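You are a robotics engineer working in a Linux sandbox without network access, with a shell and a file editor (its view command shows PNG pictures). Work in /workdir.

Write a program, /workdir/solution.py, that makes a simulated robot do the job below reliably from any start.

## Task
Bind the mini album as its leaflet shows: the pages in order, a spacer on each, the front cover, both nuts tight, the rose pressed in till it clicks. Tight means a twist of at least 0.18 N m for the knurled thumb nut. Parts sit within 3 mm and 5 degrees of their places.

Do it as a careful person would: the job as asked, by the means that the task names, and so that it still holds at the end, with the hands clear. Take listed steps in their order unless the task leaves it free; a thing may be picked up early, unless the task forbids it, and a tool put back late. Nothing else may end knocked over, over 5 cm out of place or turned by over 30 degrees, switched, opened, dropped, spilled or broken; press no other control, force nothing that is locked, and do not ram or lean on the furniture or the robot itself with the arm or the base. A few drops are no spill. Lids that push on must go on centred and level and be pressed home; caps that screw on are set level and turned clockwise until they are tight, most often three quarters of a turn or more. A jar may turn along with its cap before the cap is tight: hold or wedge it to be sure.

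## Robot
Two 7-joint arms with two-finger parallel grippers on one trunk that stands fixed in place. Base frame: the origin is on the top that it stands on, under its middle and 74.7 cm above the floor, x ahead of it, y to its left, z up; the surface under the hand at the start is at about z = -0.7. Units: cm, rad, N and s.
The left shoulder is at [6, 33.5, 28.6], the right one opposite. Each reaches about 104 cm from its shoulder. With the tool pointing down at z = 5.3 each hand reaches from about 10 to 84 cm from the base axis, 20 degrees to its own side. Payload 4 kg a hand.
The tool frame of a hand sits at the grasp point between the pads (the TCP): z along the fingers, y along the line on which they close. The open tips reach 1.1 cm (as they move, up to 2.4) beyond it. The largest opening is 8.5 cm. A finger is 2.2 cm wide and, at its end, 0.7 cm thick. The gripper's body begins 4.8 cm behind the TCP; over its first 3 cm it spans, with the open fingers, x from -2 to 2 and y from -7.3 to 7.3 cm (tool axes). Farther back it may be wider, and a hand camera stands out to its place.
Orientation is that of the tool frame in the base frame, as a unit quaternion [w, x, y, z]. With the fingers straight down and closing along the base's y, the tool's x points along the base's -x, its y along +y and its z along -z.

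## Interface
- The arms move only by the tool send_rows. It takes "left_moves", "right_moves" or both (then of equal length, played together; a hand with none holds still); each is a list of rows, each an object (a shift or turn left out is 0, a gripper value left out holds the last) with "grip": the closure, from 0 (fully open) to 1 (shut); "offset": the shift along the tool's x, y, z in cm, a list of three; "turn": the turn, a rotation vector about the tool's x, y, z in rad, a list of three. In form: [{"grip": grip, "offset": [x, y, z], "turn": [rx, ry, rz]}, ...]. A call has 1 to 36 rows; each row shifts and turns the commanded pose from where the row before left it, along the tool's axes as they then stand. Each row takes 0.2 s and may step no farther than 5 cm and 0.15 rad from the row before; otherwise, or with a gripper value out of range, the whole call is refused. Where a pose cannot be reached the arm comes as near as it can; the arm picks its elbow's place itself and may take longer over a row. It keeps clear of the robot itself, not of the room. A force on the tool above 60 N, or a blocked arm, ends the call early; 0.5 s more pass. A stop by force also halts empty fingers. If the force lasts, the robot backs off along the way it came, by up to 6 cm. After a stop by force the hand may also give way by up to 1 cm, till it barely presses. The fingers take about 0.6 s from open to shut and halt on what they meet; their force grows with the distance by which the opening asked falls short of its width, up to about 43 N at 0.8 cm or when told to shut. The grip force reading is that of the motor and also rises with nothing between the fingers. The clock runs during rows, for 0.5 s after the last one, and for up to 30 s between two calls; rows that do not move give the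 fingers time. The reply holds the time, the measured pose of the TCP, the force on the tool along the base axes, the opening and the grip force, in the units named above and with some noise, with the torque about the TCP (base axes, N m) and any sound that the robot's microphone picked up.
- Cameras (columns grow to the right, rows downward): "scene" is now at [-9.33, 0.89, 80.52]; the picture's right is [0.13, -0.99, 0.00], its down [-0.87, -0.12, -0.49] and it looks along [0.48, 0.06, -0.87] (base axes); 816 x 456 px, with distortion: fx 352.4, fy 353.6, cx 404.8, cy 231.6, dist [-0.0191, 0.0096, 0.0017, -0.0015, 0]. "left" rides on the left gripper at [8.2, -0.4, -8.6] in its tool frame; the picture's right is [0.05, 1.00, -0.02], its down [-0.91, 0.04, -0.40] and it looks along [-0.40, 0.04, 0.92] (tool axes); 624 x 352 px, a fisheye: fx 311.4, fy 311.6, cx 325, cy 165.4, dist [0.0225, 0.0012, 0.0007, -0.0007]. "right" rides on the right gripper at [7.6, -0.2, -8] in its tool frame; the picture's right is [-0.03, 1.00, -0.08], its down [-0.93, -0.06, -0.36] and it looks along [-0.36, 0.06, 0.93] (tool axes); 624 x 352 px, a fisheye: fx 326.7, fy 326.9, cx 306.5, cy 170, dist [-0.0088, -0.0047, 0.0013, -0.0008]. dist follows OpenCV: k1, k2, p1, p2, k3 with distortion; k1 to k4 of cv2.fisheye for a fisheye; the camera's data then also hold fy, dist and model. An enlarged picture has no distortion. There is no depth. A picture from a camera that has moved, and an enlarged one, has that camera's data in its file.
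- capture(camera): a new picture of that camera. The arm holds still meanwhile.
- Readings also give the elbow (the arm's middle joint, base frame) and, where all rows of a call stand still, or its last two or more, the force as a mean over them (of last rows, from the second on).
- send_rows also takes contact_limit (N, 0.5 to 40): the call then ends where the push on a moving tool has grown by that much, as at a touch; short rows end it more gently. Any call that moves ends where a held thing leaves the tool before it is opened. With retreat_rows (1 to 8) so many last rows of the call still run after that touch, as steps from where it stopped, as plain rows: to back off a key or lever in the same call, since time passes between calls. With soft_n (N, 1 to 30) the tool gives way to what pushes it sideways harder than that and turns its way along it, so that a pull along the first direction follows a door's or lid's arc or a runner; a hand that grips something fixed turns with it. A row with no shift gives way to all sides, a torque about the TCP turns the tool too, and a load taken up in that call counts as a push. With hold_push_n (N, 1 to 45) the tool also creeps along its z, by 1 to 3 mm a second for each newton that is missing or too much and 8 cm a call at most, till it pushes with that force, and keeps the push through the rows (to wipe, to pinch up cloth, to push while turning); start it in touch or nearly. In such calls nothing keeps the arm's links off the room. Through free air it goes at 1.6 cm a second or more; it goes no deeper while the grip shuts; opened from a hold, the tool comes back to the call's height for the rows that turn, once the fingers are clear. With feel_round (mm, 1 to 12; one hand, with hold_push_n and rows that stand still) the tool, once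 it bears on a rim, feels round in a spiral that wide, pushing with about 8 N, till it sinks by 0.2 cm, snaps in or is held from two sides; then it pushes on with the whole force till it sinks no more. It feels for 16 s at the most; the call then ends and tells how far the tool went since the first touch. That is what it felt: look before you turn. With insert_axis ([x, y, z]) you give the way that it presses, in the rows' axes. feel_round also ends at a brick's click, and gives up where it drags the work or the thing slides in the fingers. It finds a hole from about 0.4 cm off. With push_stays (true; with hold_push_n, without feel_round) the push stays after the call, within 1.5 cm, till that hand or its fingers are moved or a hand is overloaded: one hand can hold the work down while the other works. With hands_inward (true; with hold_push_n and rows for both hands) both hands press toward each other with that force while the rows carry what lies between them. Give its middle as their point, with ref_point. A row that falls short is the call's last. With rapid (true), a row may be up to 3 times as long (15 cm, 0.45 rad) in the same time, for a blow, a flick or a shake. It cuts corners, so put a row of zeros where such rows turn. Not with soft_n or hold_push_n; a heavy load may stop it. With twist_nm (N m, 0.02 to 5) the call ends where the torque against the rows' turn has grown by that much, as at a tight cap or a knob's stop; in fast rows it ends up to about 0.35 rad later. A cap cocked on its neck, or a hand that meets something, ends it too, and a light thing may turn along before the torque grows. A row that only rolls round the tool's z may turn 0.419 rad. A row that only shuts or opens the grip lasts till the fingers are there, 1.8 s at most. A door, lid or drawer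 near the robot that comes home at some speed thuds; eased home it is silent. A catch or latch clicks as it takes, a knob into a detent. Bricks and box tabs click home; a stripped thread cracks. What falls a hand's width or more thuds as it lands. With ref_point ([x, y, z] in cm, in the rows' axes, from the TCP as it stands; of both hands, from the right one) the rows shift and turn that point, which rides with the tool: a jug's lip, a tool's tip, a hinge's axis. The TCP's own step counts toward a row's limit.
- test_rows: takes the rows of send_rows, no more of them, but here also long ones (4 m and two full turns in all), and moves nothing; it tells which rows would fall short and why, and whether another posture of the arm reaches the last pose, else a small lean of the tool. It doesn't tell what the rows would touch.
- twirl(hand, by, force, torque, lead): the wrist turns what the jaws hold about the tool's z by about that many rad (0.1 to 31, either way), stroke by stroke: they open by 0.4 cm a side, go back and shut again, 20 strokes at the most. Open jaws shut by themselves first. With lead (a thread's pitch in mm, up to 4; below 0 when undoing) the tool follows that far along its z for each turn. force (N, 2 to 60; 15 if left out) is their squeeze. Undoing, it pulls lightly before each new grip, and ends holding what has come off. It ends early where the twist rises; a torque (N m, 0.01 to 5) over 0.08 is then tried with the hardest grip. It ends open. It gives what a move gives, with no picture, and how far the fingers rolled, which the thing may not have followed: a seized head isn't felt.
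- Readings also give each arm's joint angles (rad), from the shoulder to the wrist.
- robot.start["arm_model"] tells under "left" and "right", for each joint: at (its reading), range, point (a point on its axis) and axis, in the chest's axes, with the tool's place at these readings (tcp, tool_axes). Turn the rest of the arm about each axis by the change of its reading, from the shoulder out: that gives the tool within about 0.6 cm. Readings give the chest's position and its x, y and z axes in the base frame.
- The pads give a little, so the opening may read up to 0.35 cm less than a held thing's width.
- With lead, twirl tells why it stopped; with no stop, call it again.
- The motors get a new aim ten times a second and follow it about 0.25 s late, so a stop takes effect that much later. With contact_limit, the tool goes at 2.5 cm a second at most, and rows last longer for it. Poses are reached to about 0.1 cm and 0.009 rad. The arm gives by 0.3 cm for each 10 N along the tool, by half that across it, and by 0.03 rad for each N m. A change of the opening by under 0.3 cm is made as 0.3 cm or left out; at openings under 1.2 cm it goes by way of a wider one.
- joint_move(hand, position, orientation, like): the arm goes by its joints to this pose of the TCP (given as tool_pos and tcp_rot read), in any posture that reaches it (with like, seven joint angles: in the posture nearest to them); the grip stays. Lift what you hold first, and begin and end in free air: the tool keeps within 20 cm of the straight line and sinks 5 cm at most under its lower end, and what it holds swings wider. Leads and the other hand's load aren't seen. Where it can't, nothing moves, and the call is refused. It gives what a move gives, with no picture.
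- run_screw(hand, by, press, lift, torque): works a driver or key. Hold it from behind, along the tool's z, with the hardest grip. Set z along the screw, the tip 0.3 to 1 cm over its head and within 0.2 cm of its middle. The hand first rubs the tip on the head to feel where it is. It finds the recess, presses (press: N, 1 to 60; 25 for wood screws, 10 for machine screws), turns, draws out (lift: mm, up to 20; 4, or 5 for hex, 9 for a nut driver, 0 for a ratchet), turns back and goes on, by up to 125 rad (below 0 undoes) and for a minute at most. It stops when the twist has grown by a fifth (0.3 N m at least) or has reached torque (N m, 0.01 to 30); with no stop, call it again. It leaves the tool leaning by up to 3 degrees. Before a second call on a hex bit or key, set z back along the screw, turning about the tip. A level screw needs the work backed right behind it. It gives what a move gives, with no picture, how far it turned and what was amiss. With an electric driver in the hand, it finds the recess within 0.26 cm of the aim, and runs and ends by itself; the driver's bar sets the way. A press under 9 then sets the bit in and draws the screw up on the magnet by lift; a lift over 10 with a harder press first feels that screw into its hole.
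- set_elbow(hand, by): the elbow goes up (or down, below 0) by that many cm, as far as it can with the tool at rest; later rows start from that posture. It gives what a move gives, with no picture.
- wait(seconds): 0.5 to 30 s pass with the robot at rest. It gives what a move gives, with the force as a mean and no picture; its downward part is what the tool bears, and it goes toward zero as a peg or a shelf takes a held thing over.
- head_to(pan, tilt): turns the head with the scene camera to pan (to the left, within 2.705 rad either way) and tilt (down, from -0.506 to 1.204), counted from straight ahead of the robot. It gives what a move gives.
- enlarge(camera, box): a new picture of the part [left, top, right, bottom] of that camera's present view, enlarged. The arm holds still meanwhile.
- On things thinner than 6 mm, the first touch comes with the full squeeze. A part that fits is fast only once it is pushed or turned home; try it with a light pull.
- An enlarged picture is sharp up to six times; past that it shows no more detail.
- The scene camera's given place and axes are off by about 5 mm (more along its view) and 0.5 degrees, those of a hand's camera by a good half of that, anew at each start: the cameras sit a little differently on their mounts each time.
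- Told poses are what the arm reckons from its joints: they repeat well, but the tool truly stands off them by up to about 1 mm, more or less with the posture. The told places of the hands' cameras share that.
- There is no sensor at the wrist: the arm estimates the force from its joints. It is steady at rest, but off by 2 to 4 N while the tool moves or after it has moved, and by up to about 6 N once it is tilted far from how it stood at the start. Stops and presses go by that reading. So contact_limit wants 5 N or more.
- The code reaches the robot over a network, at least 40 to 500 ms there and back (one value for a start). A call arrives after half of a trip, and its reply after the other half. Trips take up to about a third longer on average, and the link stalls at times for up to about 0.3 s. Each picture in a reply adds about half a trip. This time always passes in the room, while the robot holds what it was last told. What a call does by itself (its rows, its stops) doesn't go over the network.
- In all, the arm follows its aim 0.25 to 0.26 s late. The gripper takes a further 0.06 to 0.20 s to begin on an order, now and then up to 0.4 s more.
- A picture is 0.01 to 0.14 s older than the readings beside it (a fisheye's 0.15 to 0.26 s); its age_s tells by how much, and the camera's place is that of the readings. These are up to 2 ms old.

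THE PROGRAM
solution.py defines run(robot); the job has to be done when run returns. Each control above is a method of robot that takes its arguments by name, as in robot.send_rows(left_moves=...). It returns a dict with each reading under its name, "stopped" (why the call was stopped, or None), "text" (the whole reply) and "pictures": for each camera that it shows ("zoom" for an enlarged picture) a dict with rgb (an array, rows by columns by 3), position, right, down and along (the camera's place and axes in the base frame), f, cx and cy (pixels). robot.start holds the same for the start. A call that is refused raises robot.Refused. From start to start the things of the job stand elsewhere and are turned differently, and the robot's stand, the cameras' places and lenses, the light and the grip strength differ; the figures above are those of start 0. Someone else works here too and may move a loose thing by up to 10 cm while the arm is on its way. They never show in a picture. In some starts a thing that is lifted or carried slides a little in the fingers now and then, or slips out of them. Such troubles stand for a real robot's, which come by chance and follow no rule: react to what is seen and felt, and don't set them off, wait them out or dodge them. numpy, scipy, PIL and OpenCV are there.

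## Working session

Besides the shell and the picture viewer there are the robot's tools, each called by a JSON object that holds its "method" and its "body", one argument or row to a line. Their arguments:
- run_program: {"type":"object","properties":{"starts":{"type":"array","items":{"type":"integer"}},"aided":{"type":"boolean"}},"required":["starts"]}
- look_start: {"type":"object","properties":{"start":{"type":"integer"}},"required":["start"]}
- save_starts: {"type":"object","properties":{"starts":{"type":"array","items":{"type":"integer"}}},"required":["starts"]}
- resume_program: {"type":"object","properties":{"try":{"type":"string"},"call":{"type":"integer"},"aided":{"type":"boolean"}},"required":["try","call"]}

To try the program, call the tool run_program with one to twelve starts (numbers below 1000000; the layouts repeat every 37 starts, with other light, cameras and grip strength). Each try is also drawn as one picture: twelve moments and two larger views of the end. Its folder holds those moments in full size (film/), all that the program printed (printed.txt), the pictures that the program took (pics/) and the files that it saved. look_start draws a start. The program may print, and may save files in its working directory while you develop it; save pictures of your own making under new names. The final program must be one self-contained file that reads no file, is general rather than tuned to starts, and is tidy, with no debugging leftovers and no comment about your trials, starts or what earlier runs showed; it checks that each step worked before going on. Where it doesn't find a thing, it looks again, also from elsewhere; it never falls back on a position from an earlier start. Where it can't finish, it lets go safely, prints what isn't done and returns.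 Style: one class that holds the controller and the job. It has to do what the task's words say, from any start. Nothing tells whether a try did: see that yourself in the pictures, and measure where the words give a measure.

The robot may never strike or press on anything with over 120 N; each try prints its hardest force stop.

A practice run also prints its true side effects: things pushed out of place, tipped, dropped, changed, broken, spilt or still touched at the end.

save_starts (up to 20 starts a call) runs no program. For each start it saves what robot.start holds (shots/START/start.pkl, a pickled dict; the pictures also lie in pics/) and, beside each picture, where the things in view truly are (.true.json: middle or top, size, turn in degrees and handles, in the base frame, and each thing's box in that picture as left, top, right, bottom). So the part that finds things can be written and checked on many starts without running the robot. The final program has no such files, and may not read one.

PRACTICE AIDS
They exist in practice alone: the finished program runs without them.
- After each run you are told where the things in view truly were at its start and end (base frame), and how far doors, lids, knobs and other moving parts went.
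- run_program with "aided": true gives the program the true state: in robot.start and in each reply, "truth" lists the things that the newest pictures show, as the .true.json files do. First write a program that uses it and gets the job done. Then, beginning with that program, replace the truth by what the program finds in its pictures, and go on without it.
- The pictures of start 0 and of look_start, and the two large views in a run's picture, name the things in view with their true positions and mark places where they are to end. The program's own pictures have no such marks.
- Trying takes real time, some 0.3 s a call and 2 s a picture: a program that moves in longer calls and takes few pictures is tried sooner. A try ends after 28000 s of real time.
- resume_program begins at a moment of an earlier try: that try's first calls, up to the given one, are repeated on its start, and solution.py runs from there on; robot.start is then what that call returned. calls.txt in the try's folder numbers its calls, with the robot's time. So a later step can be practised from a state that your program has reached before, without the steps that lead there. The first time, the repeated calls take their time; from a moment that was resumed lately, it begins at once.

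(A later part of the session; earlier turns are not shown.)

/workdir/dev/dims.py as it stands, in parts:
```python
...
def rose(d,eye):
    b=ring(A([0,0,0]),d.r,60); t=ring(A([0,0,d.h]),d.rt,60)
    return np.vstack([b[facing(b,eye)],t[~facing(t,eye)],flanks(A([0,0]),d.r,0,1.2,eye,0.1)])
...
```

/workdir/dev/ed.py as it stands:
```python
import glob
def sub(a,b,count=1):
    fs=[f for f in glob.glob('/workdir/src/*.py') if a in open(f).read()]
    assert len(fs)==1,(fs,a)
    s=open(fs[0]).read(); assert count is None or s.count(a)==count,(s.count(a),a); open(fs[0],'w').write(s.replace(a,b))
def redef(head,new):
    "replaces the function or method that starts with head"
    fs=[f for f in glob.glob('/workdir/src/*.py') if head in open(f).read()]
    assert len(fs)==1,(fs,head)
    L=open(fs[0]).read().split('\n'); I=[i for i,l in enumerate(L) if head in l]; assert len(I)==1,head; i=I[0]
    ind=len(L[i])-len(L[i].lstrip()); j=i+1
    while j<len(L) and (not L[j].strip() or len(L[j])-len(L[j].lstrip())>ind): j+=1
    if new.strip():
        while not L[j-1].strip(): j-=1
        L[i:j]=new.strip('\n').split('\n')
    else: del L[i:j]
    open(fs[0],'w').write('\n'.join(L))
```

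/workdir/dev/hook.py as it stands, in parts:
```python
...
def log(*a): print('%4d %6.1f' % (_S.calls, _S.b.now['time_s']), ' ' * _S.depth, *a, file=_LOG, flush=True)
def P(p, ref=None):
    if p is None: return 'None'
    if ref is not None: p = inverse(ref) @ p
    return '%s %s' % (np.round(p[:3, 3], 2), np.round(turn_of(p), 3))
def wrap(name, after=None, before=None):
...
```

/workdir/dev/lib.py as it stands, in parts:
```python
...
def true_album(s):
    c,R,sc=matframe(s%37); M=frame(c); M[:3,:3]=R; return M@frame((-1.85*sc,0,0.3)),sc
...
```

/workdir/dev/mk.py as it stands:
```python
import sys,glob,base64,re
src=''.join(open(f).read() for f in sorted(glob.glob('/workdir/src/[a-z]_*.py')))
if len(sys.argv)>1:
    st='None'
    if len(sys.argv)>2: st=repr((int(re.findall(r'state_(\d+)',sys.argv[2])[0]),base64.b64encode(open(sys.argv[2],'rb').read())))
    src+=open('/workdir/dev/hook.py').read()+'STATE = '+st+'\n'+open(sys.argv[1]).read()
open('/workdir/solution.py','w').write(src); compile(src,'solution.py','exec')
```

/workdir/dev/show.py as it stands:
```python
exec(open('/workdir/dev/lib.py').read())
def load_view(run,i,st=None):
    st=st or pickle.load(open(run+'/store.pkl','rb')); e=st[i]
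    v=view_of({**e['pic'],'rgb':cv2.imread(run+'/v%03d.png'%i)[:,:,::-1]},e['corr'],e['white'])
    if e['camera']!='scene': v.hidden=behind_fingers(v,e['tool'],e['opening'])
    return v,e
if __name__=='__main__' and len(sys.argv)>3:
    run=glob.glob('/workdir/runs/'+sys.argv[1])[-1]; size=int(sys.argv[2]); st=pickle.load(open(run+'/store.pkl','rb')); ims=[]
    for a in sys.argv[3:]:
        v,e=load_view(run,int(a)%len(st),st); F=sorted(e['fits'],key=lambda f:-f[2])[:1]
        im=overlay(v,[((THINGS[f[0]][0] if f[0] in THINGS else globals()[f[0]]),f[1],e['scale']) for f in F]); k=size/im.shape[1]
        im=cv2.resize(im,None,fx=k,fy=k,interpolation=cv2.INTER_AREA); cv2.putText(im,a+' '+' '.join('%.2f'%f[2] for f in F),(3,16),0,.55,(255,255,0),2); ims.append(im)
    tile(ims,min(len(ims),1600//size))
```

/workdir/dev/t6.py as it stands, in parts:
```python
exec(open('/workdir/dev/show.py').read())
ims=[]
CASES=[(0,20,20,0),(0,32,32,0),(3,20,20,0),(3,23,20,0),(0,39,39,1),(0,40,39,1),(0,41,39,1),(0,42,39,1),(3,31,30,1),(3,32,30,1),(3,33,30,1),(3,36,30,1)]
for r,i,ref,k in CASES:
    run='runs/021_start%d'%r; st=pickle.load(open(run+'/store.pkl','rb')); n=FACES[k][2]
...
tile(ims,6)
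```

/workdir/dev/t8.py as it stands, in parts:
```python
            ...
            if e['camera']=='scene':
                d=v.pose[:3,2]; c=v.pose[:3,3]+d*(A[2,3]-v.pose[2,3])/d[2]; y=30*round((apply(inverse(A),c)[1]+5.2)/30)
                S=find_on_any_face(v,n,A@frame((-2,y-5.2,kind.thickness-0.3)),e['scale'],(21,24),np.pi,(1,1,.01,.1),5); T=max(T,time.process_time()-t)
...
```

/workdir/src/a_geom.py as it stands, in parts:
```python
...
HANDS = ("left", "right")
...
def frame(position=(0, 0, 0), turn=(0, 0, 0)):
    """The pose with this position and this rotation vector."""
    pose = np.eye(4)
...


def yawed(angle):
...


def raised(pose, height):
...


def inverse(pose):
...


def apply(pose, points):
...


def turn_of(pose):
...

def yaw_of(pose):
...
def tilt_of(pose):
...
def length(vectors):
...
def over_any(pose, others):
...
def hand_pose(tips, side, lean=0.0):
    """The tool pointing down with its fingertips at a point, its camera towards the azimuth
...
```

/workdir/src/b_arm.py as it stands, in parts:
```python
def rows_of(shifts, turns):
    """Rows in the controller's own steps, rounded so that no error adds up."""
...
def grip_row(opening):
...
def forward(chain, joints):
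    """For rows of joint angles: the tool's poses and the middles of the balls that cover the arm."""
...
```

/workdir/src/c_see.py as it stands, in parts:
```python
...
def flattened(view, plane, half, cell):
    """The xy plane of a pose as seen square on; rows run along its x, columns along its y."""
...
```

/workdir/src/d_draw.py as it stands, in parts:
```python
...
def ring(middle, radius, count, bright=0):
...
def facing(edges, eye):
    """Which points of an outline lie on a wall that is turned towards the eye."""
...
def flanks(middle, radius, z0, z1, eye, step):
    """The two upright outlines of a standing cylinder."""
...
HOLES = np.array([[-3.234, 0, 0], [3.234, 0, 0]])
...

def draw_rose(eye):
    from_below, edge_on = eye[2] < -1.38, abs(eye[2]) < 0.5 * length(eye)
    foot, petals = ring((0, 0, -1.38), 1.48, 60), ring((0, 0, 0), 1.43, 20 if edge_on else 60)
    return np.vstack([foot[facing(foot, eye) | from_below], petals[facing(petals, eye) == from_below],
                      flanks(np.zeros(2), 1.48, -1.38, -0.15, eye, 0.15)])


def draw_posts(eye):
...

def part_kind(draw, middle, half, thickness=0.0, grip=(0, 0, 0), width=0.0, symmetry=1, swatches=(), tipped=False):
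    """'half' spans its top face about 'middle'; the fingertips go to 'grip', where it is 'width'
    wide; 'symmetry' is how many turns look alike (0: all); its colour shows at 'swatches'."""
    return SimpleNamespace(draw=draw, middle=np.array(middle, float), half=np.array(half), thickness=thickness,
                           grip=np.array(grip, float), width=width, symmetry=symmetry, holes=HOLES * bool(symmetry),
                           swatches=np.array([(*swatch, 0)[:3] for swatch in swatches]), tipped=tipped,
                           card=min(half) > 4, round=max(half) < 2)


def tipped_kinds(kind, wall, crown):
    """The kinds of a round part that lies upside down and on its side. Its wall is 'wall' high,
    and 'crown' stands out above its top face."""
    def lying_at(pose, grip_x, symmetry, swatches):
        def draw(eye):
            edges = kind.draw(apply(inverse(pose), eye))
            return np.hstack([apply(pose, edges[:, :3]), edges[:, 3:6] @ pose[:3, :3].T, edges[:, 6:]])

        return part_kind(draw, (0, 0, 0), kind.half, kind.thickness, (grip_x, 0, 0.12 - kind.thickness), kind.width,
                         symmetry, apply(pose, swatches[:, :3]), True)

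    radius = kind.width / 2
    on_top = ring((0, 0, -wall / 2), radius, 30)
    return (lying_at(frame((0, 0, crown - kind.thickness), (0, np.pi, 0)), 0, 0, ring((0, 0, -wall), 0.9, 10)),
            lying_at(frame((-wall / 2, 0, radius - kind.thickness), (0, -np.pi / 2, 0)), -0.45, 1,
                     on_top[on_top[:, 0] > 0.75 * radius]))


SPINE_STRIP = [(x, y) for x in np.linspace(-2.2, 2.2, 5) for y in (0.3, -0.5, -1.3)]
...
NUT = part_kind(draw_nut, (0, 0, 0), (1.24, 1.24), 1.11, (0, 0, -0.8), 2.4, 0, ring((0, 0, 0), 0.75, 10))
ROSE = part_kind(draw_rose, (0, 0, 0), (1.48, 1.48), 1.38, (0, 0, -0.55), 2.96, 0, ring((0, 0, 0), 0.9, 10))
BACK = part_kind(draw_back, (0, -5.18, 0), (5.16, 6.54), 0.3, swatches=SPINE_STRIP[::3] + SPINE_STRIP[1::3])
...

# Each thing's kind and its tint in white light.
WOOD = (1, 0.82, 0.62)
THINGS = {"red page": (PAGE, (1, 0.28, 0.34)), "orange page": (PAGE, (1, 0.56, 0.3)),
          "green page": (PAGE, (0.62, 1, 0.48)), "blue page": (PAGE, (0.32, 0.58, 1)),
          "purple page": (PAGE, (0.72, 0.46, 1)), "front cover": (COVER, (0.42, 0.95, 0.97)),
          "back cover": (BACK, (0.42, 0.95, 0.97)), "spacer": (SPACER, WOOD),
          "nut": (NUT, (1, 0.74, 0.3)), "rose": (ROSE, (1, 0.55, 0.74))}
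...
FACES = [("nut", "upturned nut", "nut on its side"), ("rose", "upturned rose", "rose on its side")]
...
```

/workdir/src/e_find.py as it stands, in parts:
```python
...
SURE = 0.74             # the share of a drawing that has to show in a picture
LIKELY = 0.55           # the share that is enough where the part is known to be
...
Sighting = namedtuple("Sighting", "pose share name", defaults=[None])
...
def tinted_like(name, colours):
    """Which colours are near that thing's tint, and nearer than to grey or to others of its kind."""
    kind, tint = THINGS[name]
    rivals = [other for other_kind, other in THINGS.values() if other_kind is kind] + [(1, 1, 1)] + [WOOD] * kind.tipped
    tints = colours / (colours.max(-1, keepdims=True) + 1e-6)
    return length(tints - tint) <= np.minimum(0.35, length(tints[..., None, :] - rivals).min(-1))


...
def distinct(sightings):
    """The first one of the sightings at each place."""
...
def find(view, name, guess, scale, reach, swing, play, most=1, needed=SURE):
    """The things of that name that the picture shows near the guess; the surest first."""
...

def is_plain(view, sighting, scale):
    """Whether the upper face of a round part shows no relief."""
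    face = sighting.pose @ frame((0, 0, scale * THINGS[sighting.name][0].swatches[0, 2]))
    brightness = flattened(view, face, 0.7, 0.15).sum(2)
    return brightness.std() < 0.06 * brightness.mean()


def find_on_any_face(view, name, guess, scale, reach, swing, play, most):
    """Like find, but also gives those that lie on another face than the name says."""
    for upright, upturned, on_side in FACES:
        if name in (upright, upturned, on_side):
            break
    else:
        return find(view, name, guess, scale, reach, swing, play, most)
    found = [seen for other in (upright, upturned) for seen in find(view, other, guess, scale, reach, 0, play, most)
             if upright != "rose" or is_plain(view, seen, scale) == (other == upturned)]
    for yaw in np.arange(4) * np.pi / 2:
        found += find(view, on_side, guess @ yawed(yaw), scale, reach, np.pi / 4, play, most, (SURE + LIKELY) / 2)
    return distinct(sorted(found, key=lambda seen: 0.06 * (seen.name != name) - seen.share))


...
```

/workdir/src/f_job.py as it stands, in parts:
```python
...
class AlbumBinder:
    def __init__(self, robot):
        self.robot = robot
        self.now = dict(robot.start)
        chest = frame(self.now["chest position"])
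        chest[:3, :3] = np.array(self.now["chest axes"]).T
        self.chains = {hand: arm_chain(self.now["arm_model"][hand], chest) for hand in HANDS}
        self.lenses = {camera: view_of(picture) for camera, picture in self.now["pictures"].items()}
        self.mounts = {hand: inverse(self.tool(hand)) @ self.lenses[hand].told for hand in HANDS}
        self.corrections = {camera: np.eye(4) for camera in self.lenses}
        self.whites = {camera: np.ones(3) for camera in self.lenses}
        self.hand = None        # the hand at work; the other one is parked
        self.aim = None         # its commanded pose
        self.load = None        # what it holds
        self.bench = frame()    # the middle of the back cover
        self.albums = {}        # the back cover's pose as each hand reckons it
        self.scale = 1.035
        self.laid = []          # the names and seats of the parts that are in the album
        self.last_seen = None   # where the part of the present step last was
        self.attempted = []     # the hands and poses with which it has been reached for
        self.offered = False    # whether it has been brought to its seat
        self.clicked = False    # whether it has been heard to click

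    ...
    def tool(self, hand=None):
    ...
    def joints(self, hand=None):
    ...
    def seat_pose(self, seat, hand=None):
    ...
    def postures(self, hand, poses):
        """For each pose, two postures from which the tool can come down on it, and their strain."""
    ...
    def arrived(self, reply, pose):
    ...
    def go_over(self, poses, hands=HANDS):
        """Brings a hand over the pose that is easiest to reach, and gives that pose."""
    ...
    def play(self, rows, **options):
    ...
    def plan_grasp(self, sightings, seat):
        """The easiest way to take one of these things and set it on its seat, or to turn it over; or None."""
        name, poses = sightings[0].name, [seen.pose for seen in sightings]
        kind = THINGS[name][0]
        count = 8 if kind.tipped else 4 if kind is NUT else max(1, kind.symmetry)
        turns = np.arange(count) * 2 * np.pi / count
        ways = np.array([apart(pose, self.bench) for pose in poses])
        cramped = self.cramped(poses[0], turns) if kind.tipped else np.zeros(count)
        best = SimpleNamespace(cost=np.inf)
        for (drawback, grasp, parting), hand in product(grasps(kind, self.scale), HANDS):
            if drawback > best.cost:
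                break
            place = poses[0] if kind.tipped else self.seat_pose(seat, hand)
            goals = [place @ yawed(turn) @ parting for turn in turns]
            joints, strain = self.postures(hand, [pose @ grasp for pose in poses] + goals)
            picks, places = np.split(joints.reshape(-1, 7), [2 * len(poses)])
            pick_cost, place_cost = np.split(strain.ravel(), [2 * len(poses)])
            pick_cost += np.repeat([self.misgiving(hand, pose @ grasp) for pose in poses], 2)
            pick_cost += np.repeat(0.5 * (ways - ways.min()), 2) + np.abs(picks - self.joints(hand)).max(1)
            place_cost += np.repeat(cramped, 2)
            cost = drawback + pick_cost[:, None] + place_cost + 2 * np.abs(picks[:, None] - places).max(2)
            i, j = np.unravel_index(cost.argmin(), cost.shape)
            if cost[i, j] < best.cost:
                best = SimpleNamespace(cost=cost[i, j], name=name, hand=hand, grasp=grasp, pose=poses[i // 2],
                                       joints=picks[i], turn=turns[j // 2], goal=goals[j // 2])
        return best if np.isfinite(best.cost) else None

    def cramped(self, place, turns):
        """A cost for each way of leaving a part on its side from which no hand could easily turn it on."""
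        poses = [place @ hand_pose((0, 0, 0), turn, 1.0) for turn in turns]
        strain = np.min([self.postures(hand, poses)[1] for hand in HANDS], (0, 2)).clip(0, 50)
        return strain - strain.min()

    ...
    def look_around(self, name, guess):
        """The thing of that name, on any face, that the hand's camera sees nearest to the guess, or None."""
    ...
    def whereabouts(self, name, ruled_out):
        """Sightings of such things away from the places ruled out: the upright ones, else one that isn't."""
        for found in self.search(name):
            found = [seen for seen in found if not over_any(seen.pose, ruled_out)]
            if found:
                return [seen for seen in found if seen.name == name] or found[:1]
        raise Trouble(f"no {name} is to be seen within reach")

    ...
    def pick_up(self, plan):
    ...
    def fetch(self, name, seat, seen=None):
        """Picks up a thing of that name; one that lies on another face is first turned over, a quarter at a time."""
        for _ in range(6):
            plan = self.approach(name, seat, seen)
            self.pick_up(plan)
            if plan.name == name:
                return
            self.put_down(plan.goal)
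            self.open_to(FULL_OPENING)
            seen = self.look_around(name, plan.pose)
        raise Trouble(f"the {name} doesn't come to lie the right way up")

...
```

```bash
cd /workdir && sed -i 's/d=v.pose\[:3,2\]; c=/d=v.pose[:3,:3]@np.r_[(np.array(v.rgb.shape[1::-1])\/2-v.centre)\/v.focal,1]; c=/' dev/t8.py && cat > /tmp/e.py <<'EOF'
exec(open('/workdir/dev/ed.py').read())
sub('''    foot, petals = ring((0, 0, -1.38), 1.48, 60), ring((0, 0, 0), 1.43, 20 if edge_on else 60)
''','''    foot = ring((0, 0, -1.38), 1.44 if from_below else 1.48, 60)
    petals = ring((0, 0, 0), 1.43, 20 if edge_on else 60)
''')
EOF
python3 /tmp/e.py; python3 dev/t6.py | grep -E "^0 40|^3 33"; python3 dev/t8.py | sed -E 's/ [0-9]+[lr]:(nut|rose)[0-9]+//g'
```

```text
0 40 0.69 True [('rose on its side', '0.71', array([-0.1, -0.1, -0.6]), '-0.00')]
3 33 0.72 True [('rose on its side', '0.75', array([ 0. , -0.1, -0.1]), '-0.01')]
018_start1 2.4s 129s:nutS69,nutS65 141s: 152s:rose99,roseS73
019_start58 2.1s 120s:nut98,nut94,nutS67 131s:nut93 139s:rose99,roseS74,roseS73
019_start66 2.4s 122s:nut99,nut91 131s:nut90 139s:rose95,roseS82
020_start102 2.1s 110s:nut97,nut94 120s:nut98
020_start105 2.2s 112s:nut99,nut98 122s:nut97 136s:rose99,roseS73
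020_start56 2.1s 109s:nut95,nut91 119s:nut91 133s:rose96
020_start75 3.5s 118s:nutS69 119s: 125s: 126s: 128r:Unut83 130s:nutS67 131s: 143s:nut93 165s:nut92,nutS77,nutS71,nutS71,nutS67
020_start79 1.9s 107s:nut94,nut93,nut86 117s:nut97 120s:nut95 134s:rose93
020_start83 2.8s 114s:nut99,nut97 117s:nut99,Unut95 118l:Unut81 119s:nut98,Unut96 129s:Unut96 130l:Unut82 131s:Unut96 132s:nut92,nutS65
020_start95 1.9s 114s:nut98,nut95 124s:nut95 127s:nut98 141s:rose97,roseS72
021_start0 3.9s 18s:nut95,nut94 20r:nutS78 21s:nut97,nutS100 22s:nutS65,nutS65 23l: 24l:Unut81 25l:Unut79 26l:Unut80 27s:nut94,Unut94 28s:nutS65 29l:Unut79 30l:Unut77 32l:nutS74 33s:nut93,nutS99 37s:rose92,rose87,roseS67 39l:roseS91 40l:roseS71 41l:roseS71 42l:roseS89 43s:rose92,roseS89 44s:roseS76,roseS68,roseS67,roseS66,roseS65 45l:Urose81 46l:Urose79 47l:Urose80 48l:Urose77 49s:rose93,Urose93 50s:Urose91,roseS71,roseS71,roseS70 51r:Urose78 52l: 54l:roseS71 55r:roseS88
021_start3 4.0s 18s:nut99,nut97,nutS65 20l:nutS72 21s:nut99,nutS97,nutS69 22s:nutS77,nutS74,nutS73,nutS66,nutS66 23r:nutS74 24s:nut98,nutS97,nutS68 28s:rose96,rose92 30l:roseS86 31l:roseS95 32l:roseS76 33l:roseS76 34s:rose96,rose82,roseS66 35s:roseS75,roseS70,roseS70,roseS68,roseS66,roseS65 36r:roseS75
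```

```bash
cd /workdir && cat > /tmp/e.py <<'EOF'
exec(open('/workdir/dev/ed.py').read())
redef('def draw_rose(','''
def draw_rose(eye):
    from_below, edge_on = eye[2] < -0.7, abs(eye[2]) < 0.5 * length(eye)
    foot, petals = ring((0, 0, -1.38), 1.48, 60), ring((0, 0, 0), 1.43, 20 if edge_on else 60)
    return np.vstack([foot[facing(foot, eye) != from_below], petals[facing(petals, eye) == from_below],
                      flanks(np.zeros(2), 1.48, -1.38, -0.15, eye, 0.15)])
''')
redef('def part_kind(','''
def part_kind(draw, middle, half, thickness=0.0, grip=(0, 0, 0), width=0.0, symmetry=1, swatches=(), stance=np.eye(4)):
    """'half' spans its top face about 'middle'; the fingertips go to 'grip', where it is 'width'
    wide; 'symmetry' is how many turns look alike (0: all); its colour shows at 'swatches'."""
    return SimpleNamespace(draw=draw, middle=np.array(middle, float), half=np.array(half), thickness=thickness,
                           grip=np.array(grip, float), width=width, symmetry=symmetry, holes=HOLES * bool(symmetry),
                           swatches=np.array([(*swatch, 0)[:3] for swatch in swatches]), stance=stance,
                           tipped=tilt_of(stance) > 1, card=min(half) > 4, round=max(half) < 2)
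''')
redef('def tipped_kinds(','''
def tipped_kinds(kind, wall, crown):
    """The kinds of a round part that lies upside down and on its side. Its wall is 'wall' high,
    and 'crown' stands out above its top face."""
    def lying(stance, grip_x, symmetry, swatches):
        def draw(eye):
            edges = kind.draw(apply(inverse(stance), eye))
            return np.hstack([apply(stance, edges[:, :3]), edges[:, 3:6] @ stance[:3, :3].T, edges[:, 6:]])

        return part_kind(draw, (0, 0, 0), kind.half, kind.thickness, (grip_x, 0, 0.12 - kind.thickness), kind.width,
                         symmetry, apply(stance, swatches[:, :3]), stance)

    radius = kind.width / 2
    girth = ring((0, 0, -wall / 2), radius, 30)
    return (lying(frame((0, 0, crown - kind.thickness), (0, np.pi, 0)), 0, 0, ring((0, 0, -wall), 0.9, 10)),
            lying(frame((-wall / 2, 0, radius - kind.thickness), (0, -np.pi / 2, 0)), -0.45, 1,
                  girth[girth[:, 0] > 0.75 * radius]))
''')
sub('[WOOD] * kind.tipped','[WOOD] * int(kind.tipped)')
sub('''    rivals = [other for other_kind, other in THINGS.values() if other_kind is kind] + [(1, 1, 1)] + [WOOD] * int(kind.tipped)
''','''    rivals = [other for other_kind, other in THINGS.values() if other_kind is kind]
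    rivals += [GREY, WOOD] if kind.tipped else [GREY]
''')
sub('''# Each thing's kind and its tint in white light.
WOOD = (1, 0.82, 0.62)
''','''# Each thing's kind and its tint in white light.
GREY, WOOD = (1, 1, 1), (1, 0.82, 0.62)
''')
redef('def is_plain(','''
def shows_right_end(view, rose, scale):
    """Whether the end of a sighted rose that is turned to the camera is plain just if it is its foot."""
    pose = rose.pose @ THINGS[rose.name][0].stance
    eye = apply(inverse(pose), view.pose[:3, 3])
    foot = eye[2] < 0
    brightness = flattened(view, pose @ frame((0, 0, -scale * ROSE.thickness * foot)), 0.7, 0.15).sum(2)
    return abs(eye[2]) < 0.4 * length(eye) or foot == (brightness.std() < 0.06 * brightness.mean())
''')
redef('def find_on_any_face(','''
def find_on_any_face(view, name, guess, scale, reach, swing, play, most):
    """Like find, but also gives those that lie on another face than the name says."""
    names = next((names for names in FACES if name in names), [name])
    found = [seen for other in names[:2] for seen in find(view, other, guess, scale, reach, swing, play, most)]
    for on_side, yaw in product(names[2:], np.arange(4) * np.pi / 2):
        found += find(view, on_side, guess @ yawed(yaw), scale, reach, np.pi / 4, play, most, (SURE + LIKELY) / 2)
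    found = [seen for seen in found if "rose" not in name or shows_right_end(view, seen, scale)]
    return distinct(sorted(found, key=lambda seen: 0.06 * (seen.name != name) - seen.share))
''')
sub('''            found = [seen for seen in found if not over_any(seen.pose, ruled_out)]
''','''            found = [seen for seen in found
                     if (seen.name == name or seen.share > 0.8) and not over_any(seen.pose, ruled_out)]
''')
EOF
python3 /tmp/e.py; python3 dev/t6.py | cut -c1-100; python3 dev/t8.py | sed -E 's/ [0-9]+[lrs]:U?nut[^ ]*//g' | grep rose
```

```text
0 20 0.78 True [('nut on its side', '0.78', array([ 0.,  0., -0.]), '0.00')]
0 32 0.72 True [('nut on its side', '0.74', array([-0.,  0.,  0.]), '0.00')]
3 20 0.72 True [('nut on its side', '0.71', array([ 0.,  0., -0.]), '0.00')]
3 23 0.61 True [('nut on its side', '0.77', array([-0.1,  0.1,  0.3]), '-0.02')]
0 39 0.91 True [('rose on its side', '0.89', array([-0., -0.,  0.]), '0.01')]
0 40 0.77 True []
0 41 0.71 True [('rose on its side', '0.71', array([0.1, 0. , 0. ]), '-0.00')]
0 42 0.89 True [('rose on its side', '0.89', array([0., 0., 0.]), '-0.00')]
3 31 0.96 True [('rose on its side', '0.96', array([ 0., -0., -0.]), '-0.01')]
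3 32 0.75 True [('rose on its side', '0.76', array([ 0., -0., -0.]), '-0.00')]
3 33 0.72 True [('rose on its side', '0.74', array([ 0. , -0.1, -0. ]), '-0.01')]
3 36 0.75 True [('rose on its side', '0.76', array([-0. , -0.1,  0.1]), '-0.01')]
018_start1 2.5s 141s: 152s:rose99,roseS73 153r:rose89
019_start58 1.8s 139s:rose99,roseS73 140r:rose86
019_start66 2.2s 139s:rose95,roseS82 140r:rose87
020_start105 1.9s 136s:rose99,roseS66 137l:rose88
020_start56 2.0s 133s:rose96,roseS79 134l:rose88
020_start79 1.9s 134s:rose93 135l:rose88
020_start95 2.0s 141s:rose97 142l:rose88
021_start0 4.3s 23l: 37s:rose92,rose87 38r:rose91 39l:roseS91 40l: 41l:roseS71 42l:roseS89 43s:rose92,roseS89,roseS66 44s:roseS76,roseS74,roseS68 45l:Urose82 46l:Urose92 47l:Urose91 48l:Urose89 49s:rose93,Urose91 50s:Urose89,roseS74,roseS71 51r:Urose93 52l:Urose84 54l:roseS86 55r:roseS88 57r:rose87 58r:rose86
021_start3 4.0s 28s:rose96,rose92 29r:rose85 30l:roseS86 31l:roseS95 32l:roseS76 33l:roseS74 34s:rose96,rose82 35s:roseS75,roseS70,roseS70,roseS68,roseS66 36r:roseS75
```

```bash
cd /workdir && cat > dev/k3.py <<'EOF'
exec(open('/workdir/dev/lib.py').read())
d=pickle.load(open(sorted(glob.glob('runs/021_start0/state_*.pkl'))[0],'rb')); b=AlbumBinder.__new__(AlbumBinder); b.__dict__.update(d); b.attempted=[]
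rng=np.random.default_rng(0)
for s in (1,5,9,19,27,29,31,35):
    A,b.scale=true_album(s); b.albums=dict.fromkeys(HANDS,A); b.bench=b.seat_pose(BACK.middle); out=[]
    for x,y in ((-7,-40),(-12,-30),(2,-46),(8,-25),(-15,-10)):
        pose=b.lying(NUT,x,y)@yawed(rng.uniform(0,6.3)); name='upturned nut' if rng.random()<.6 else 'nut on its side'; seq=name[0]; T=0
        for k in range(4):
            t=time.process_time(); p=b.plan_grasp([Sighting(pose,1,name)],np.zeros(3)); T=max(T,time.process_time()-t)
            if p is None: seq+=' NONE'; break
            top=(p.goal@inverse(p.grasp)@THINGS[name][0].stance)[:3,2]; seq+=' %s%.0f'%(p.hand[0],p.cost)
            if top[2]>0.8: break
            assert abs(top[2])<0.1,top
            pose=frame(pose[:3,3],(0,0,np.arctan2(-top[1],-top[0]))); name='nut on its side'
        out.append(seq+' (%.0fs)'%T)
    print(s,' | '.join(out))
EOF
python3 dev/k3.py
```

```text
1 u r15 r15 (1s) | u r16 r16 (1s) | n r16 (0s) | n r84 r15 (1s) | n l25 (0s)
5 u l60 l95 l18 (1s) | u l58 l137 l137 l137 (1s) | u r60 r126 r126 r126 (1s) | u r15 r15 (1s) | u l23 r24 (1s)
9 u r18 l12 (1s) | n l13 (0s) | u l58 r16 (1s) | n l12 (0s) | n r14 (0s)
19 u l60 l104 l18 (1s) | n l128 l128 l128 l128 (1s) | u r59 r126 r126 r126 (1s) | n l85 l14 (1s) | u l16 r14 (1s)
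27 u l58 r16 (1s) | u l14 r16 (1s) | n r87 r59 (1s) | n r13 (0s) | n l91 l16 (1s)
29 u r15 r15 (1s) | u r15 l14 (1s) | u r60 r16 (1s) | n r87 r15 (1s) | u l23 l21 (1s)
31 u l59 l129 l129 l129 (1s) | u l59 l129 l129 l129 (1s) | n r91 r15 (1s) | n r17 (0s) | u l17 r14 (1s)
35 n r14 (0s) | n r14 (0s) | u r58 r88 r17 (1s) | n r84 r14 (1s) | u l16 r14 (1s)
```

```bash
cd /workdir && cat > /tmp/e.py <<'EOF'
exec(open('/workdir/dev/ed.py').read())
redef('    def cramped(','''
    def turning_place(self, kind, turns):
        """The roomiest free place to turn a part over, and a cost for leaning in on it from each side."""
        places = [self.lying(kind, x, y) for x, y in self.vacated]
        poses = [place @ hand_pose((0, 0, 0), turn, 1.0) for place in places for turn in turns]
        strain = np.min([self.postures(hand, poses)[1] for hand in HANDS], (0, 2)).clip(0, 50).reshape(-1, len(turns))
        best = strain.sum(1).argmin()
        return places[best], strain[best] - strain[best].min()
''')
sub('''        cramped = self.cramped(poses[0], turns) if kind.tipped else np.zeros(count)
''','''        spot, cramped = self.turning_place(kind, turns) if kind.tipped else (None, np.zeros(count))
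''')
sub('''            place = poses[0] if kind.tipped else self.seat_pose(seat, hand)
''','''            place = spot if kind.tipped else self.seat_pose(seat, hand)
''')
sub('''joints=picks[i], turn=turns[j // 2], goal=goals[j // 2])''','''joints=picks[i], turn=turns[j // 2], place=place, goal=goals[j // 2])''')
sub('''            seen = self.look_around(name, plan.pose)
        raise''','''            seen = self.look_around(name, plan.place)
        raise''')
sub('''        self.last_seen = None   # where''','''        self.vacated = []       # the places of the bench where spacers lay
        self.last_seen = None   # where''')
sub('''            self.pick_up(plan)
            if plan.name == name:
''','''            if name == "spacer" and self.last_seen is None:
                self.vacated.append((inverse(self.bench) @ plan.pose)[:2, 3])
            self.pick_up(plan)
            if plan.name == name:
''')
EOF
python3 /tmp/e.py; sed -i 's/out=\[\]$/out=[]; b.vacated=[(inverse(b.bench)@p)[:2,3] for p in true_poses(s,"spacer")]/; s/pose=frame(pose\[:3,3\],(0,0,np/pose=frame(p.place[:3,3],(0,0,np/; s/for s in (1,5,9,19,27,29,31,35)/for s in (1,5,9,12,19,27,29,31,35)/' dev/k3.py; python3 dev/k3.py
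```

```text
1 u r15 l18 (1s) | u r15 r15 (1s) | n r15 (1s) | n r85 l18 (1s) | n r17 (1s)
5 u l17 l15 (1s) | u l17 l15 (1s) | u l16 l15 (1s) | u l16 l15 (1s) | u r18 r14 (1s)
9 u l13 r14 (1s) | n l13 (1s) | u r14 r14 (1s) | n l13 (1s) | n r14 (1s)
12 u r15 r14 (1s) | n l83 l13 (1s) | u r15 r14 (1s) | n l85 r14 (1s) | u r17 r14 (1s)
19 u r16 r14 (1s) | u r16 r14 (1s) | n l87 r14 (1s) | n l16 (1s) | n l26 (1s)
27 u l15 r14 (1s) | u l15 r14 (1s) | u r14 r13 (1s) | n r85 r14 (1s) | u l15 r14 (1s)
29 u r15 l14 (1s) | u r15 l14 (1s) | n r87 r15 (1s) | n r13 (1s) | u r16 l14 (1s)
31 n l13 (1s) | n r14 (1s) | u l13 r14 (1s) | n l83 l14 (1s) | u l14 r14 (1s)
35 u l14 r14 (1s) | n r14 (1s) | n r22 (1s) | n l12 (1s) | n r84 r14 (1s)
```

```bash
cd /workdir && cat dev/full.py > dev/drop.py && cat >> dev/drop.py <<'EOF'
_D=SimpleNamespace(k=-1,n=0,rng=None)
def _drop(b,goal):
    if _D.rng is None: _D.rng=np.random.default_rng(int(abs(b.bench[0,3])*1e4))
    name=b.load.name
    if _D.k!=b.k: _D.k=b.k; _D.n=2 if name in('nut','rose') else int(_D.rng.random()<0.35)
    if _D.n<=0: return
    _D.n-=1; f=_D.rng.uniform(0,0.85)
    over=raised(goal,1.5)@inverse(b.load.hold); q,s=b.postures(b.hand,[over]); q=q[0][(s[0]+2*np.abs(q[0]-b.joints()).max(-1)).argmin()]
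    mid=b.joints()+f*(q-b.joints()); T=forward(b.chains[b.hand],mid)[0][0]
    T=frame((*T[:2,3],b.aim[2,3]+f*(over-b.aim)[2,3]))@yawed(yaw_of(T@inverse(b.aim)))@frame(turn=turn_of(b.aim)+_D.rng.normal(0,0.05,3))
    try: b.go_over([T],[b.hand])
    except Trouble:
        if not b.load: raise
    log('FORCED drop of',name,'%.2f'%f,P(b.tool()@b.load.hold,b.bench))
    d=(over-b.aim)[:3,3]*(1,1,0); d=d/length(d)*_D.rng.uniform(0.1,1.0)@b.aim[:3,:3]
    rows=rows_of([d]*4,[np.zeros(3)]*4); rows[0].update(grip_row(b.load.width+0.5)); b.play(rows); r=b.play([grip_row(0)]); b.arrived(r,b.tool())
wrap('carry_beside',None,_drop)
def _ws(b,r,name,out):
    if b.last_seen is not None:
        key={'nut':'knurl','rose':'resin','spacer':'spine','front cover':'album front'}.get(name,name.split()[0])
        log('FORCED search v%d'%(_S.pics-1),[(s.name,'%.2f'%s.share) for s in r],[(apply(inverse(b.bench),t['centre']).round(1).tolist(),t['tilt']) for t in b.now.get('truth',[]) if t['name'].startswith(key) and (t['tilt']>2 or length((t['centre']-b.last_seen)[:2])<6)])
wrap('whereabouts',_ws)
EOF
python3 dev/mk.py dev/drop.py
```

```text
(no output)
```

{"method": "run_program", "body": {
  "starts": [39,41,44,47,51,60],
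  "aided": true
}}

```text
start 39: the program ran to its end; ended at 2278 s after 1422 calls; force stops 0; side effects: none; picture: runs/022_start39/film.png
truly, at the start (base frame, cm): red album page middle [36.3, 43.0, 1.6], turned -101.0 degrees; spine spacer middle [36.5, -26.2, 0.8], turned 91.0 degrees; orange album page middle [46.9, 23.8, 1.6], turned -101.0 degrees; spine spacer middle [37.5, -30.5, 0.8], turned 93.0 degrees; green album page middle [39.8, -14.3, 1.6], turned -101.0 degrees; spine spacer middle [33.4, -37.5, 0.8], turned 84.0 degrees; blue album page middle [50.0, 40.5, 1.6], turned -101.0 degrees; spine spacer middle [24.3, -24.2, 0.8], turned 80.0 degrees; purple album page middle [33.2, 26.4, 1.6], turned -101.0 degrees; spine spacer middle [24.7, -29.6, 0.8], turned 74.0 degrees; album front cover middle [26.8, -11.5, 1.7], turned -107.0 degrees; knurled thumb nut middle [22.1, -34.5, 0.9], turned 133.0 degrees; knurled thumb nut middle [18.0, -32.4, 0.9], turned -134.0 degrees; resin rose middle [47.6, 11.1, 1.3], turned -101.0 degrees; light box leaflet middle [58.5, -21.0, 12.1], turned -101.0 degrees; album back cover middle [34.5, 6.4, 3.9], turned -101.0 degrees
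truly, at the end (base frame, cm): red album page middle [34.6, 6.4, 1.2], turned -101.0 degrees; spine spacer middle [35.6, 11.9, 1.3], turned 79.0 degrees; orange album page middle [34.6, 6.4, 2.2], turned -101.0 degrees; spine spacer middle [35.6, 11.9, 3.5], turned 79.0 degrees; green album page middle [34.6, 6.5, 3.3], turned -101.0 degrees; spine spacer middle [35.6, 11.9, 4.6], turned 79.0 degrees; blue album page middle [34.6, 6.4, 4.3], turned -101.0 degrees; spine spacer middle [36.5, 0.5, 1.3], turned 79.0 degrees; purple album page middle [34.6, 6.4, 5.4], turned -101.0 degrees; spine spacer middle [35.6, 11.9, 2.4], turned 79.0 degrees; album front cover middle [26.8, -11.5, 1.7], turned -107.0 degrees; knurled thumb nut middle [22.1, -34.5, 0.9], turned 133.0 degrees; knurled thumb nut middle [18.0, -32.4, 0.9], turned -134.0 degrees; resin rose middle [47.6, 11.1, 1.3], turned -101.0 degrees
Trying again: the spacer has slipped out of the fingers.
Trying again: the blue page has slipped out of the fingers.
Trying again: the spacer has slipped out of the fingers.
Trying again: no spacer is to be seen within reach.
Trying again: no spacer is to be seen within reach.
Trying again: no spacer is to be seen within reach.
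Trying again: no spacer is to be seen within reach.
Trying again: no spacer is to be seen within reach.
Trying again: no spacer is to be seen within reach.
Trying again: no spacer is to be seen within reach.
GIVING UP no spacer is to be seen within reach

start 41: the program ran to its end; ended at 1390 s after 974 calls; force stops 0; side effects: al nut0 was dropped, not set down; picture: runs/022_start41/film.png
truly, at the start (base frame, cm): red album page middle [19.8, 31.2, 1.3], turned -83.0 degrees; spine spacer middle [42.4, -31.1, 0.5], turned 98.0 degrees; orange album page middle [35.4, 16.5, 1.3], turned -83.0 degrees; spine spacer middle [42.7, -36.8, 0.5], turned 103.0 degrees; green album page middle [40.0, -21.0, 1.3], turned -83.0 degrees; spine spacer middle [42.8, -42.0, 0.5], turned -73.0 degrees; blue album page middle [33.3, 32.9, 1.3], turned -83.0 degrees; spine spacer middle [27.0, -34.9, 0.5], turned 108.0 degrees; purple album page middle [21.9, 14.8, 1.3], turned -83.0 degrees; spine spacer middle [27.6, -40.6, 0.5], turned 105.0 degrees; album front cover middle [26.7, -23.5, 1.4], turned -83.0 degrees; knurled thumb nut middle [32.2, -44.5, 0.6], turned -61.0 degrees; knurled thumb nut middle [27.8, -44.6, 0.6], turned -34.0 degrees; resin rose middle [39.7, 4.8, 1.0], turned -83.0 degrees; album back cover middle [29.0, -3.4, 3.6], turned -83.0 degrees; album work board middle [31.0, -3.1, 0.1], turned -83.0 degrees
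truly, at the end (base frame, cm): red album page middle [29.0, -3.3, 0.9], turned -83.0 degrees; spine spacer middle [28.4, 2.1, 2.1], turned 97.0 degrees; orange album page middle [29.0, -3.3, 1.9], turned -83.0 degrees; spine spacer middle [28.3, 2.2, 3.2], turned 97.0 degrees; green album page middle [28.9, -3.2, 2.9], turned -83.0 degrees; spine spacer middle [28.3, 2.1, 4.2], turned 97.0 degrees; blue album page middle [29.0, -3.3, 3.9], turned -83.0 degrees; spine spacer middle [28.3, 2.1, 1.0], turned 97.0 degrees; purple album page middle [29.0, -3.2, 4.8], turned -83.0 degrees; spine spacer middle [28.3, 2.1, 5.3], turned 97.0 degrees; album front cover middle [29.8, -3.6, 6.3], turned -77.0 degrees; knurled thumb nut middle [35.8, -12.5, 0.6], turned 77.0 degrees; knurled thumb nut middle [27.8, -44.8, 0.6], turned -26.0 degrees; resin rose middle [39.7, 4.8, 1.0], turned -83.0 degrees
Trying again: the spacer has slipped out of the fingers.
Trying again: the spacer has slipped out of the fingers.
Trying again: the spacer has slipped out of the fingers.
Trying again: the spacer has slipped out of the fingers.
Trying again: the nut has slipped out of the fingers.
Trying again: the nut has slipped out of the fingers.
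Trying again: the nut has slipped out of the fingers.
Trying again: the nut doesn't go onto the posts.
Trying again: the nut doesn't go onto the posts.
Trying again: the nut doesn't go onto the posts.
Trying again: no nut is to be seen within reach.
GIVING UP the nut doesn't go onto the posts

start 44: the program ran to its end; ended at 1602 s after 973 calls; force stops 0; side effects: none; picture: runs/022_start44/film.png
truly, at the start (base frame, cm): red album page middle [17.8, 49.9, 1.7], turned -78.0 degrees; spine spacer middle [45.2, -11.1, 0.8], turned 95.0 degrees; orange album page middle [35.0, 36.5, 1.7], turned -78.0 degrees; spine spacer middle [47.0, -19.5, 0.8], turned 89.0 degrees; green album page middle [43.2, -1.1, 1.7], turned -78.0 degrees; spine spacer middle [48.4, -25.0, 0.8], turned -85.0 degrees; blue album page middle [31.3, 52.9, 1.7], turned -78.0 degrees; spine spacer middle [33.2, -15.9, 0.8], turned 94.0 degrees; purple album page middle [21.4, 33.5, 1.7], turned -78.0 degrees; spine spacer middle [33.5, -21.0, 0.8], turned 102.0 degrees; album front cover middle [30.5, -4.2, 1.8], turned -85.0 degrees; knurled thumb nut middle [36.4, -23.9, 1.0], turned 149.0 degrees; knurled thumb nut middle [31.7, -28.0, 1.0], turned -65.0 degrees; resin rose middle [40.5, 25.1, 1.4], turned -78.0 degrees; album leaflet middle [53.5, 43.9, 13.8], turned -78.0 degrees; light box leaflet middle [63.1, -0.1, 13.8], turned -78.0 degrees
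truly, at the end (base frame, cm): red album page middle [30.5, 15.7, 1.3], turned -78.0 degrees; spine spacer middle [29.3, 21.2, 1.4], turned 102.0 degrees; orange album page middle [30.5, 15.8, 2.3], turned -78.0 degrees; spine spacer middle [29.2, 21.2, 4.6], turned 102.0 degrees; green album page middle [30.4, 15.7, 3.3], turned -78.0 degrees; spine spacer middle [29.2, 21.2, 5.6], turned -78.0 degrees; blue album page middle [30.4, 15.8, 4.4], turned -78.0 degrees; spine spacer middle [29.3, 21.2, 2.4], turned 102.0 degrees; purple album page middle [30.5, 15.8, 5.4], turned -78.0 degrees; spine spacer middle [29.3, 21.2, 3.5], turned 102.0 degrees; album front cover middle [30.5, 15.8, 6.7], turned -77.0 degrees; knurled thumb nut middle [33.3, 16.3, 7.0], turned 114.0 degrees; knurled thumb nut middle [25.9, 20.5, 7.0], turned -82.0 degrees; resin rose middle [40.5, 25.1, 1.4], turned -78.0 degrees
Trying again: the spacer has slipped out of the fingers.
Trying again: the nut has slipped out of the fingers.
Trying again: the nut has slipped out of the fingers.
Trying again: no nut is to be seen within reach.
Trying again: no nut is to be seen within reach.
Trying again: no nut is to be seen within reach.
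Trying again: no nut is to be seen within reach.
Trying again: the nut has slipped out of the fingers.
Trying again: the fingers met something above the nut.
Trying again: no nut is to be seen within reach.
GIVING UP the nut has slipped out of the fingers

start 47: the program ran to its end; ended at 1810 s after 1128 calls; force stops 0; side effects: al nut1 was dropped, not set down; picture: runs/022_start47/film.png
truly, at the start (base frame, cm): red album page middle [19.2, 49.0, 1.9], turned -80.0 degrees; spine spacer middle [41.7, -12.3, 1.1], turned 105.0 degrees; orange album page middle [34.7, 35.6, 1.9], turned -80.0 degrees; spine spacer middle [45.5, -15.4, 1.1], turned 101.0 degrees; green album page middle [40.7, -0.1, 1.9], turned -80.0 degrees; spine spacer middle [42.3, -20.8, 1.1], turned 100.0 degrees; blue album page middle [32.1, 51.2, 1.9], turned -80.0 degrees; spine spacer middle [29.7, -13.3, 1.1], turned -77.0 degrees; purple album page middle [21.9, 33.5, 1.9], turned -80.0 degrees; spine spacer middle [31.7, -18.9, 1.1], turned 97.0 degrees; album front cover middle [27.5, -4.1, 2.0], turned -76.0 degrees; knurled thumb nut middle [33.2, -22.5, 1.3], turned -8.0 degrees; knurled thumb nut middle [29.0, -23.0, 1.3], turned -5.0 degrees; resin rose middle [39.3, 24.6, 1.6], turned -80.0 degrees; light box leaflet middle [61.2, -1.1, 12.5], turned -80.0 degrees; album leaflet middle [53.1, 40.8, 12.5], turned -82.0 degrees
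truly, at the end (base frame, cm): red album page middle [29.5, 16.3, 1.5], turned -81.0 degrees; spine spacer middle [28.7, 21.5, 2.6], turned 99.0 degrees; orange album page middle [29.4, 16.3, 2.5], turned -81.0 degrees; spine spacer middle [28.6, 21.4, 5.7], turned 99.0 degrees; green album page middle [29.4, 16.4, 3.4], turned -81.0 degrees; spine spacer middle [28.6, 21.5, 4.6], turned 99.0 degrees; blue album page middle [29.4, 16.4, 4.2], turned -81.0 degrees; spine spacer middle [28.6, 21.5, 1.6], turned -81.0 degrees; purple album page middle [29.4, 16.4, 4.9], turned -81.0 degrees; spine spacer middle [28.6, 21.5, 3.6], turned 99.0 degrees; album front cover middle [38.4, 9.1, 3.4], turned -69.0 degrees; knurled thumb nut middle [25.4, 21.0, 6.6], turned 104.0 degrees; knurled thumb nut middle [38.1, -5.9, 1.6], turned 2.0 degrees; resin rose middle [39.3, 24.6, 1.6], turned -80.0 degrees
Trying again: the red page has slipped out of the fingers.
Trying again: the spacer has slipped out of the fingers.
Trying again: the spacer has slipped out of the fingers.
Trying again: the blue page has slipped out of the fingers.
Trying again: the front cover has slipped out of the fingers.
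Trying again: the nut has slipped out of the fingers.
Trying again: the fingers met something above the nut.
Trying again: the nut has slipped out of the fingers.
Trying again: the nut has slipped out of the fingers.
Trying again: no nut is to be seen within reach.
Trying again: no nut is to be seen within reach.
Trying again: no nut is to be seen within reach.
Trying again: no nut is to be seen within reach.
Trying again: no nut is to be seen within reach.
Trying again: no nut is to be seen within reach.
GIVING UP no nut is to be seen within reach

start 51: the program ran to its end; ended at 1454 s after 910 calls; force stops 0; side effects: none; picture: runs/022_start51/film.png
truly, at the start (base frame, cm): red album page middle [24.4, 27.4, 1.3], turned -79.0 degrees; spine spacer middle [51.5, -32.5, 0.5], turned 100.0 degrees; orange album page middle [40.8, 13.9, 1.3], turned -79.0 degrees; spine spacer middle [53.4, -38.7, 0.5], turned 108.0 degrees; green album page middle [48.2, -23.1, 1.3], turned -79.0 degrees; spine spacer middle [54.1, -45.0, 0.5], turned -83.0 degrees; blue album page middle [37.7, 30.0, 1.3], turned -79.0 degrees; spine spacer middle [37.1, -37.2, 0.5], turned 101.0 degrees; purple album page middle [27.5, 11.3, 1.4], turned -79.0 degrees; spine spacer middle [37.0, -44.3, 0.5], turned 106.0 degrees; album front cover middle [34.9, -25.8, 1.4], turned -79.0 degrees; knurled thumb nut middle [40.6, -47.4, 0.6], turned -111.0 degrees; knurled thumb nut middle [36.5, -49.6, 0.6], turned -139.0 degrees; resin rose middle [46.0, 2.6, 1.0], turned -79.0 degrees; album back cover middle [35.9, -6.3, 3.6], turned -79.0 degrees; album work board middle [37.8, -5.9, 0.1], turned -79.0 degrees
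truly, at the end (base frame, cm): red album page middle [35.9, -6.3, 0.9], turned -79.0 degrees; spine spacer middle [39.7, -8.4, 1.0], turned 107.0 degrees; orange album page middle [35.9, -6.3, 2.0], turned -79.0 degrees; spine spacer middle [35.0, -0.9, 3.2], turned 101.0 degrees; green album page middle [36.0, -6.2, 3.0], turned -79.0 degrees; spine spacer middle [35.0, -0.9, 4.2], turned -79.0 degrees; blue album page middle [35.9, -6.3, 4.0], turned -79.0 degrees; spine spacer middle [34.9, -0.9, 2.1], turned 101.0 degrees; purple album page middle [35.9, -6.3, 5.0], turned -79.0 degrees; spine spacer middle [34.9, -1.0, 1.0], turned 101.0 degrees; album front cover middle [34.9, -25.8, 1.4], turned -79.0 degrees; knurled thumb nut middle [40.6, -47.4, 0.6], turned -111.0 degrees; knurled thumb nut middle [36.5, -49.6, 0.6], turned -139.0 degrees; resin rose middle [46.0, 2.6, 1.0], turned -79.0 degrees
Trying again: the red page has slipped out of the fingers.
Trying again: the red page has slipped out of the fingers.
Trying again: the spacer is no longer where it was.
Trying again: the spacer has slipped out of the fingers.
Trying again: the fingers met something above the spacer.
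Trying again: the orange page has slipped out of the fingers.
Trying again: the spacer has slipped out of the fingers.
Trying again: the spacer has slipped out of the fingers.
Trying again: no spacer is to be seen within reach.
Trying again: no spacer is to be seen within reach.
Trying again: no spacer is to be seen within reach.
Trying again: no spacer is to be seen within reach.
Trying again: no spacer is to be seen within reach.
Trying again: no spacer is to be seen within reach.
Trying again: no spacer is to be seen within reach.
GIVING UP no spacer is to be seen within reach

start 60: the program ran to its end; ended at 1060 s after 693 calls; force stops 0; side effects: al nut1 was dropped, not set down; picture: runs/022_start60/film.png
truly, at the start (base frame, cm): red album page middle [26.3, 31.8, 1.1], turned -84.0 degrees; spine spacer middle [46.3, -31.9, 0.3], turned -95.0 degrees; orange album page middle [41.0, 17.2, 1.1], turned -84.0 degrees; spine spacer middle [46.3, -36.8, 0.3], turned 103.0 degrees; green album page middle [44.6, -19.3, 1.1], turned -84.0 degrees; spine spacer middle [47.6, -40.5, 0.3], turned -70.0 degrees; blue album page middle [39.4, 33.1, 1.1], turned -84.0 degrees; spine spacer middle [31.8, -32.3, 0.3], turned 95.0 degrees; purple album page middle [27.9, 15.9, 1.1], turned -84.0 degrees; spine spacer middle [34.1, -37.5, 0.3], turned 104.0 degrees; album front cover middle [31.7, -19.6, 1.2], turned -81.0 degrees; knurled thumb nut middle [36.4, -40.6, 0.4], turned 85.0 degrees; knurled thumb nut middle [26.9, -45.1, 0.4], turned 107.0 degrees; resin rose middle [45.0, 5.8, 0.8], turned -84.0 degrees; album leaflet middle [59.7, 22.5, 11.9], turned -83.0 degrees; album work board middle [36.2, -1.7, -0.1], turned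 -84.0 degrees
truly, at the end (base frame, cm): red album page middle [34.4, -1.8, 0.7], turned -84.0 degrees; spine spacer middle [33.8, 3.5, 1.9], turned -85.0 degrees; orange album page middle [34.3, -1.8, 1.6], turned -85.0 degrees; spine spacer middle [33.8, 3.5, 3.9], turned 96.0 degrees; green album page middle [34.3, -1.8, 2.6], turned -85.0 degrees; spine spacer middle [33.8, 3.5, 5.0], turned 96.0 degrees; blue album page middle [34.3, -1.8, 3.6], turned -85.0 degrees; spine spacer middle [33.8, 3.4, 0.8], turned 96.0 degrees; purple album page middle [34.3, -1.8, 4.6], turned -84.0 degrees; spine spacer middle [33.8, 3.4, 2.9], turned 95.0 degrees; album front cover middle [34.2, -2.5, 6.1], turned -84.0 degrees; knurled thumb nut middle [39.7, -14.4, 1.0], turned -153.0 degrees; knurled thumb nut middle [30.8, -43.0, 0.5], turned 164.0 degrees; resin rose middle [45.0, 5.8, 0.8], turned -84.0 degrees
Trying again: the spacer has slipped out of the fingers.
Trying again: the spacer has slipped out of the fingers.
Trying again: the spacer has slipped out of the fingers.
Trying again: the front cover has slipped out of the fingers.
Trying again: the nut has slipped out of the fingers.
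Trying again: the nut has slipped out of the fingers.
Trying again: the fingers met something above the nut on its side.
Trying again: the nut on its side is no longer where it was.
Trying again: the nut on its side is no longer where it was.
Trying again: the fingers met something above the nut on its side.
Trying again: the fingers met something above the nut on its side.
GIVING UP the nut on its side is no longer where it was
```

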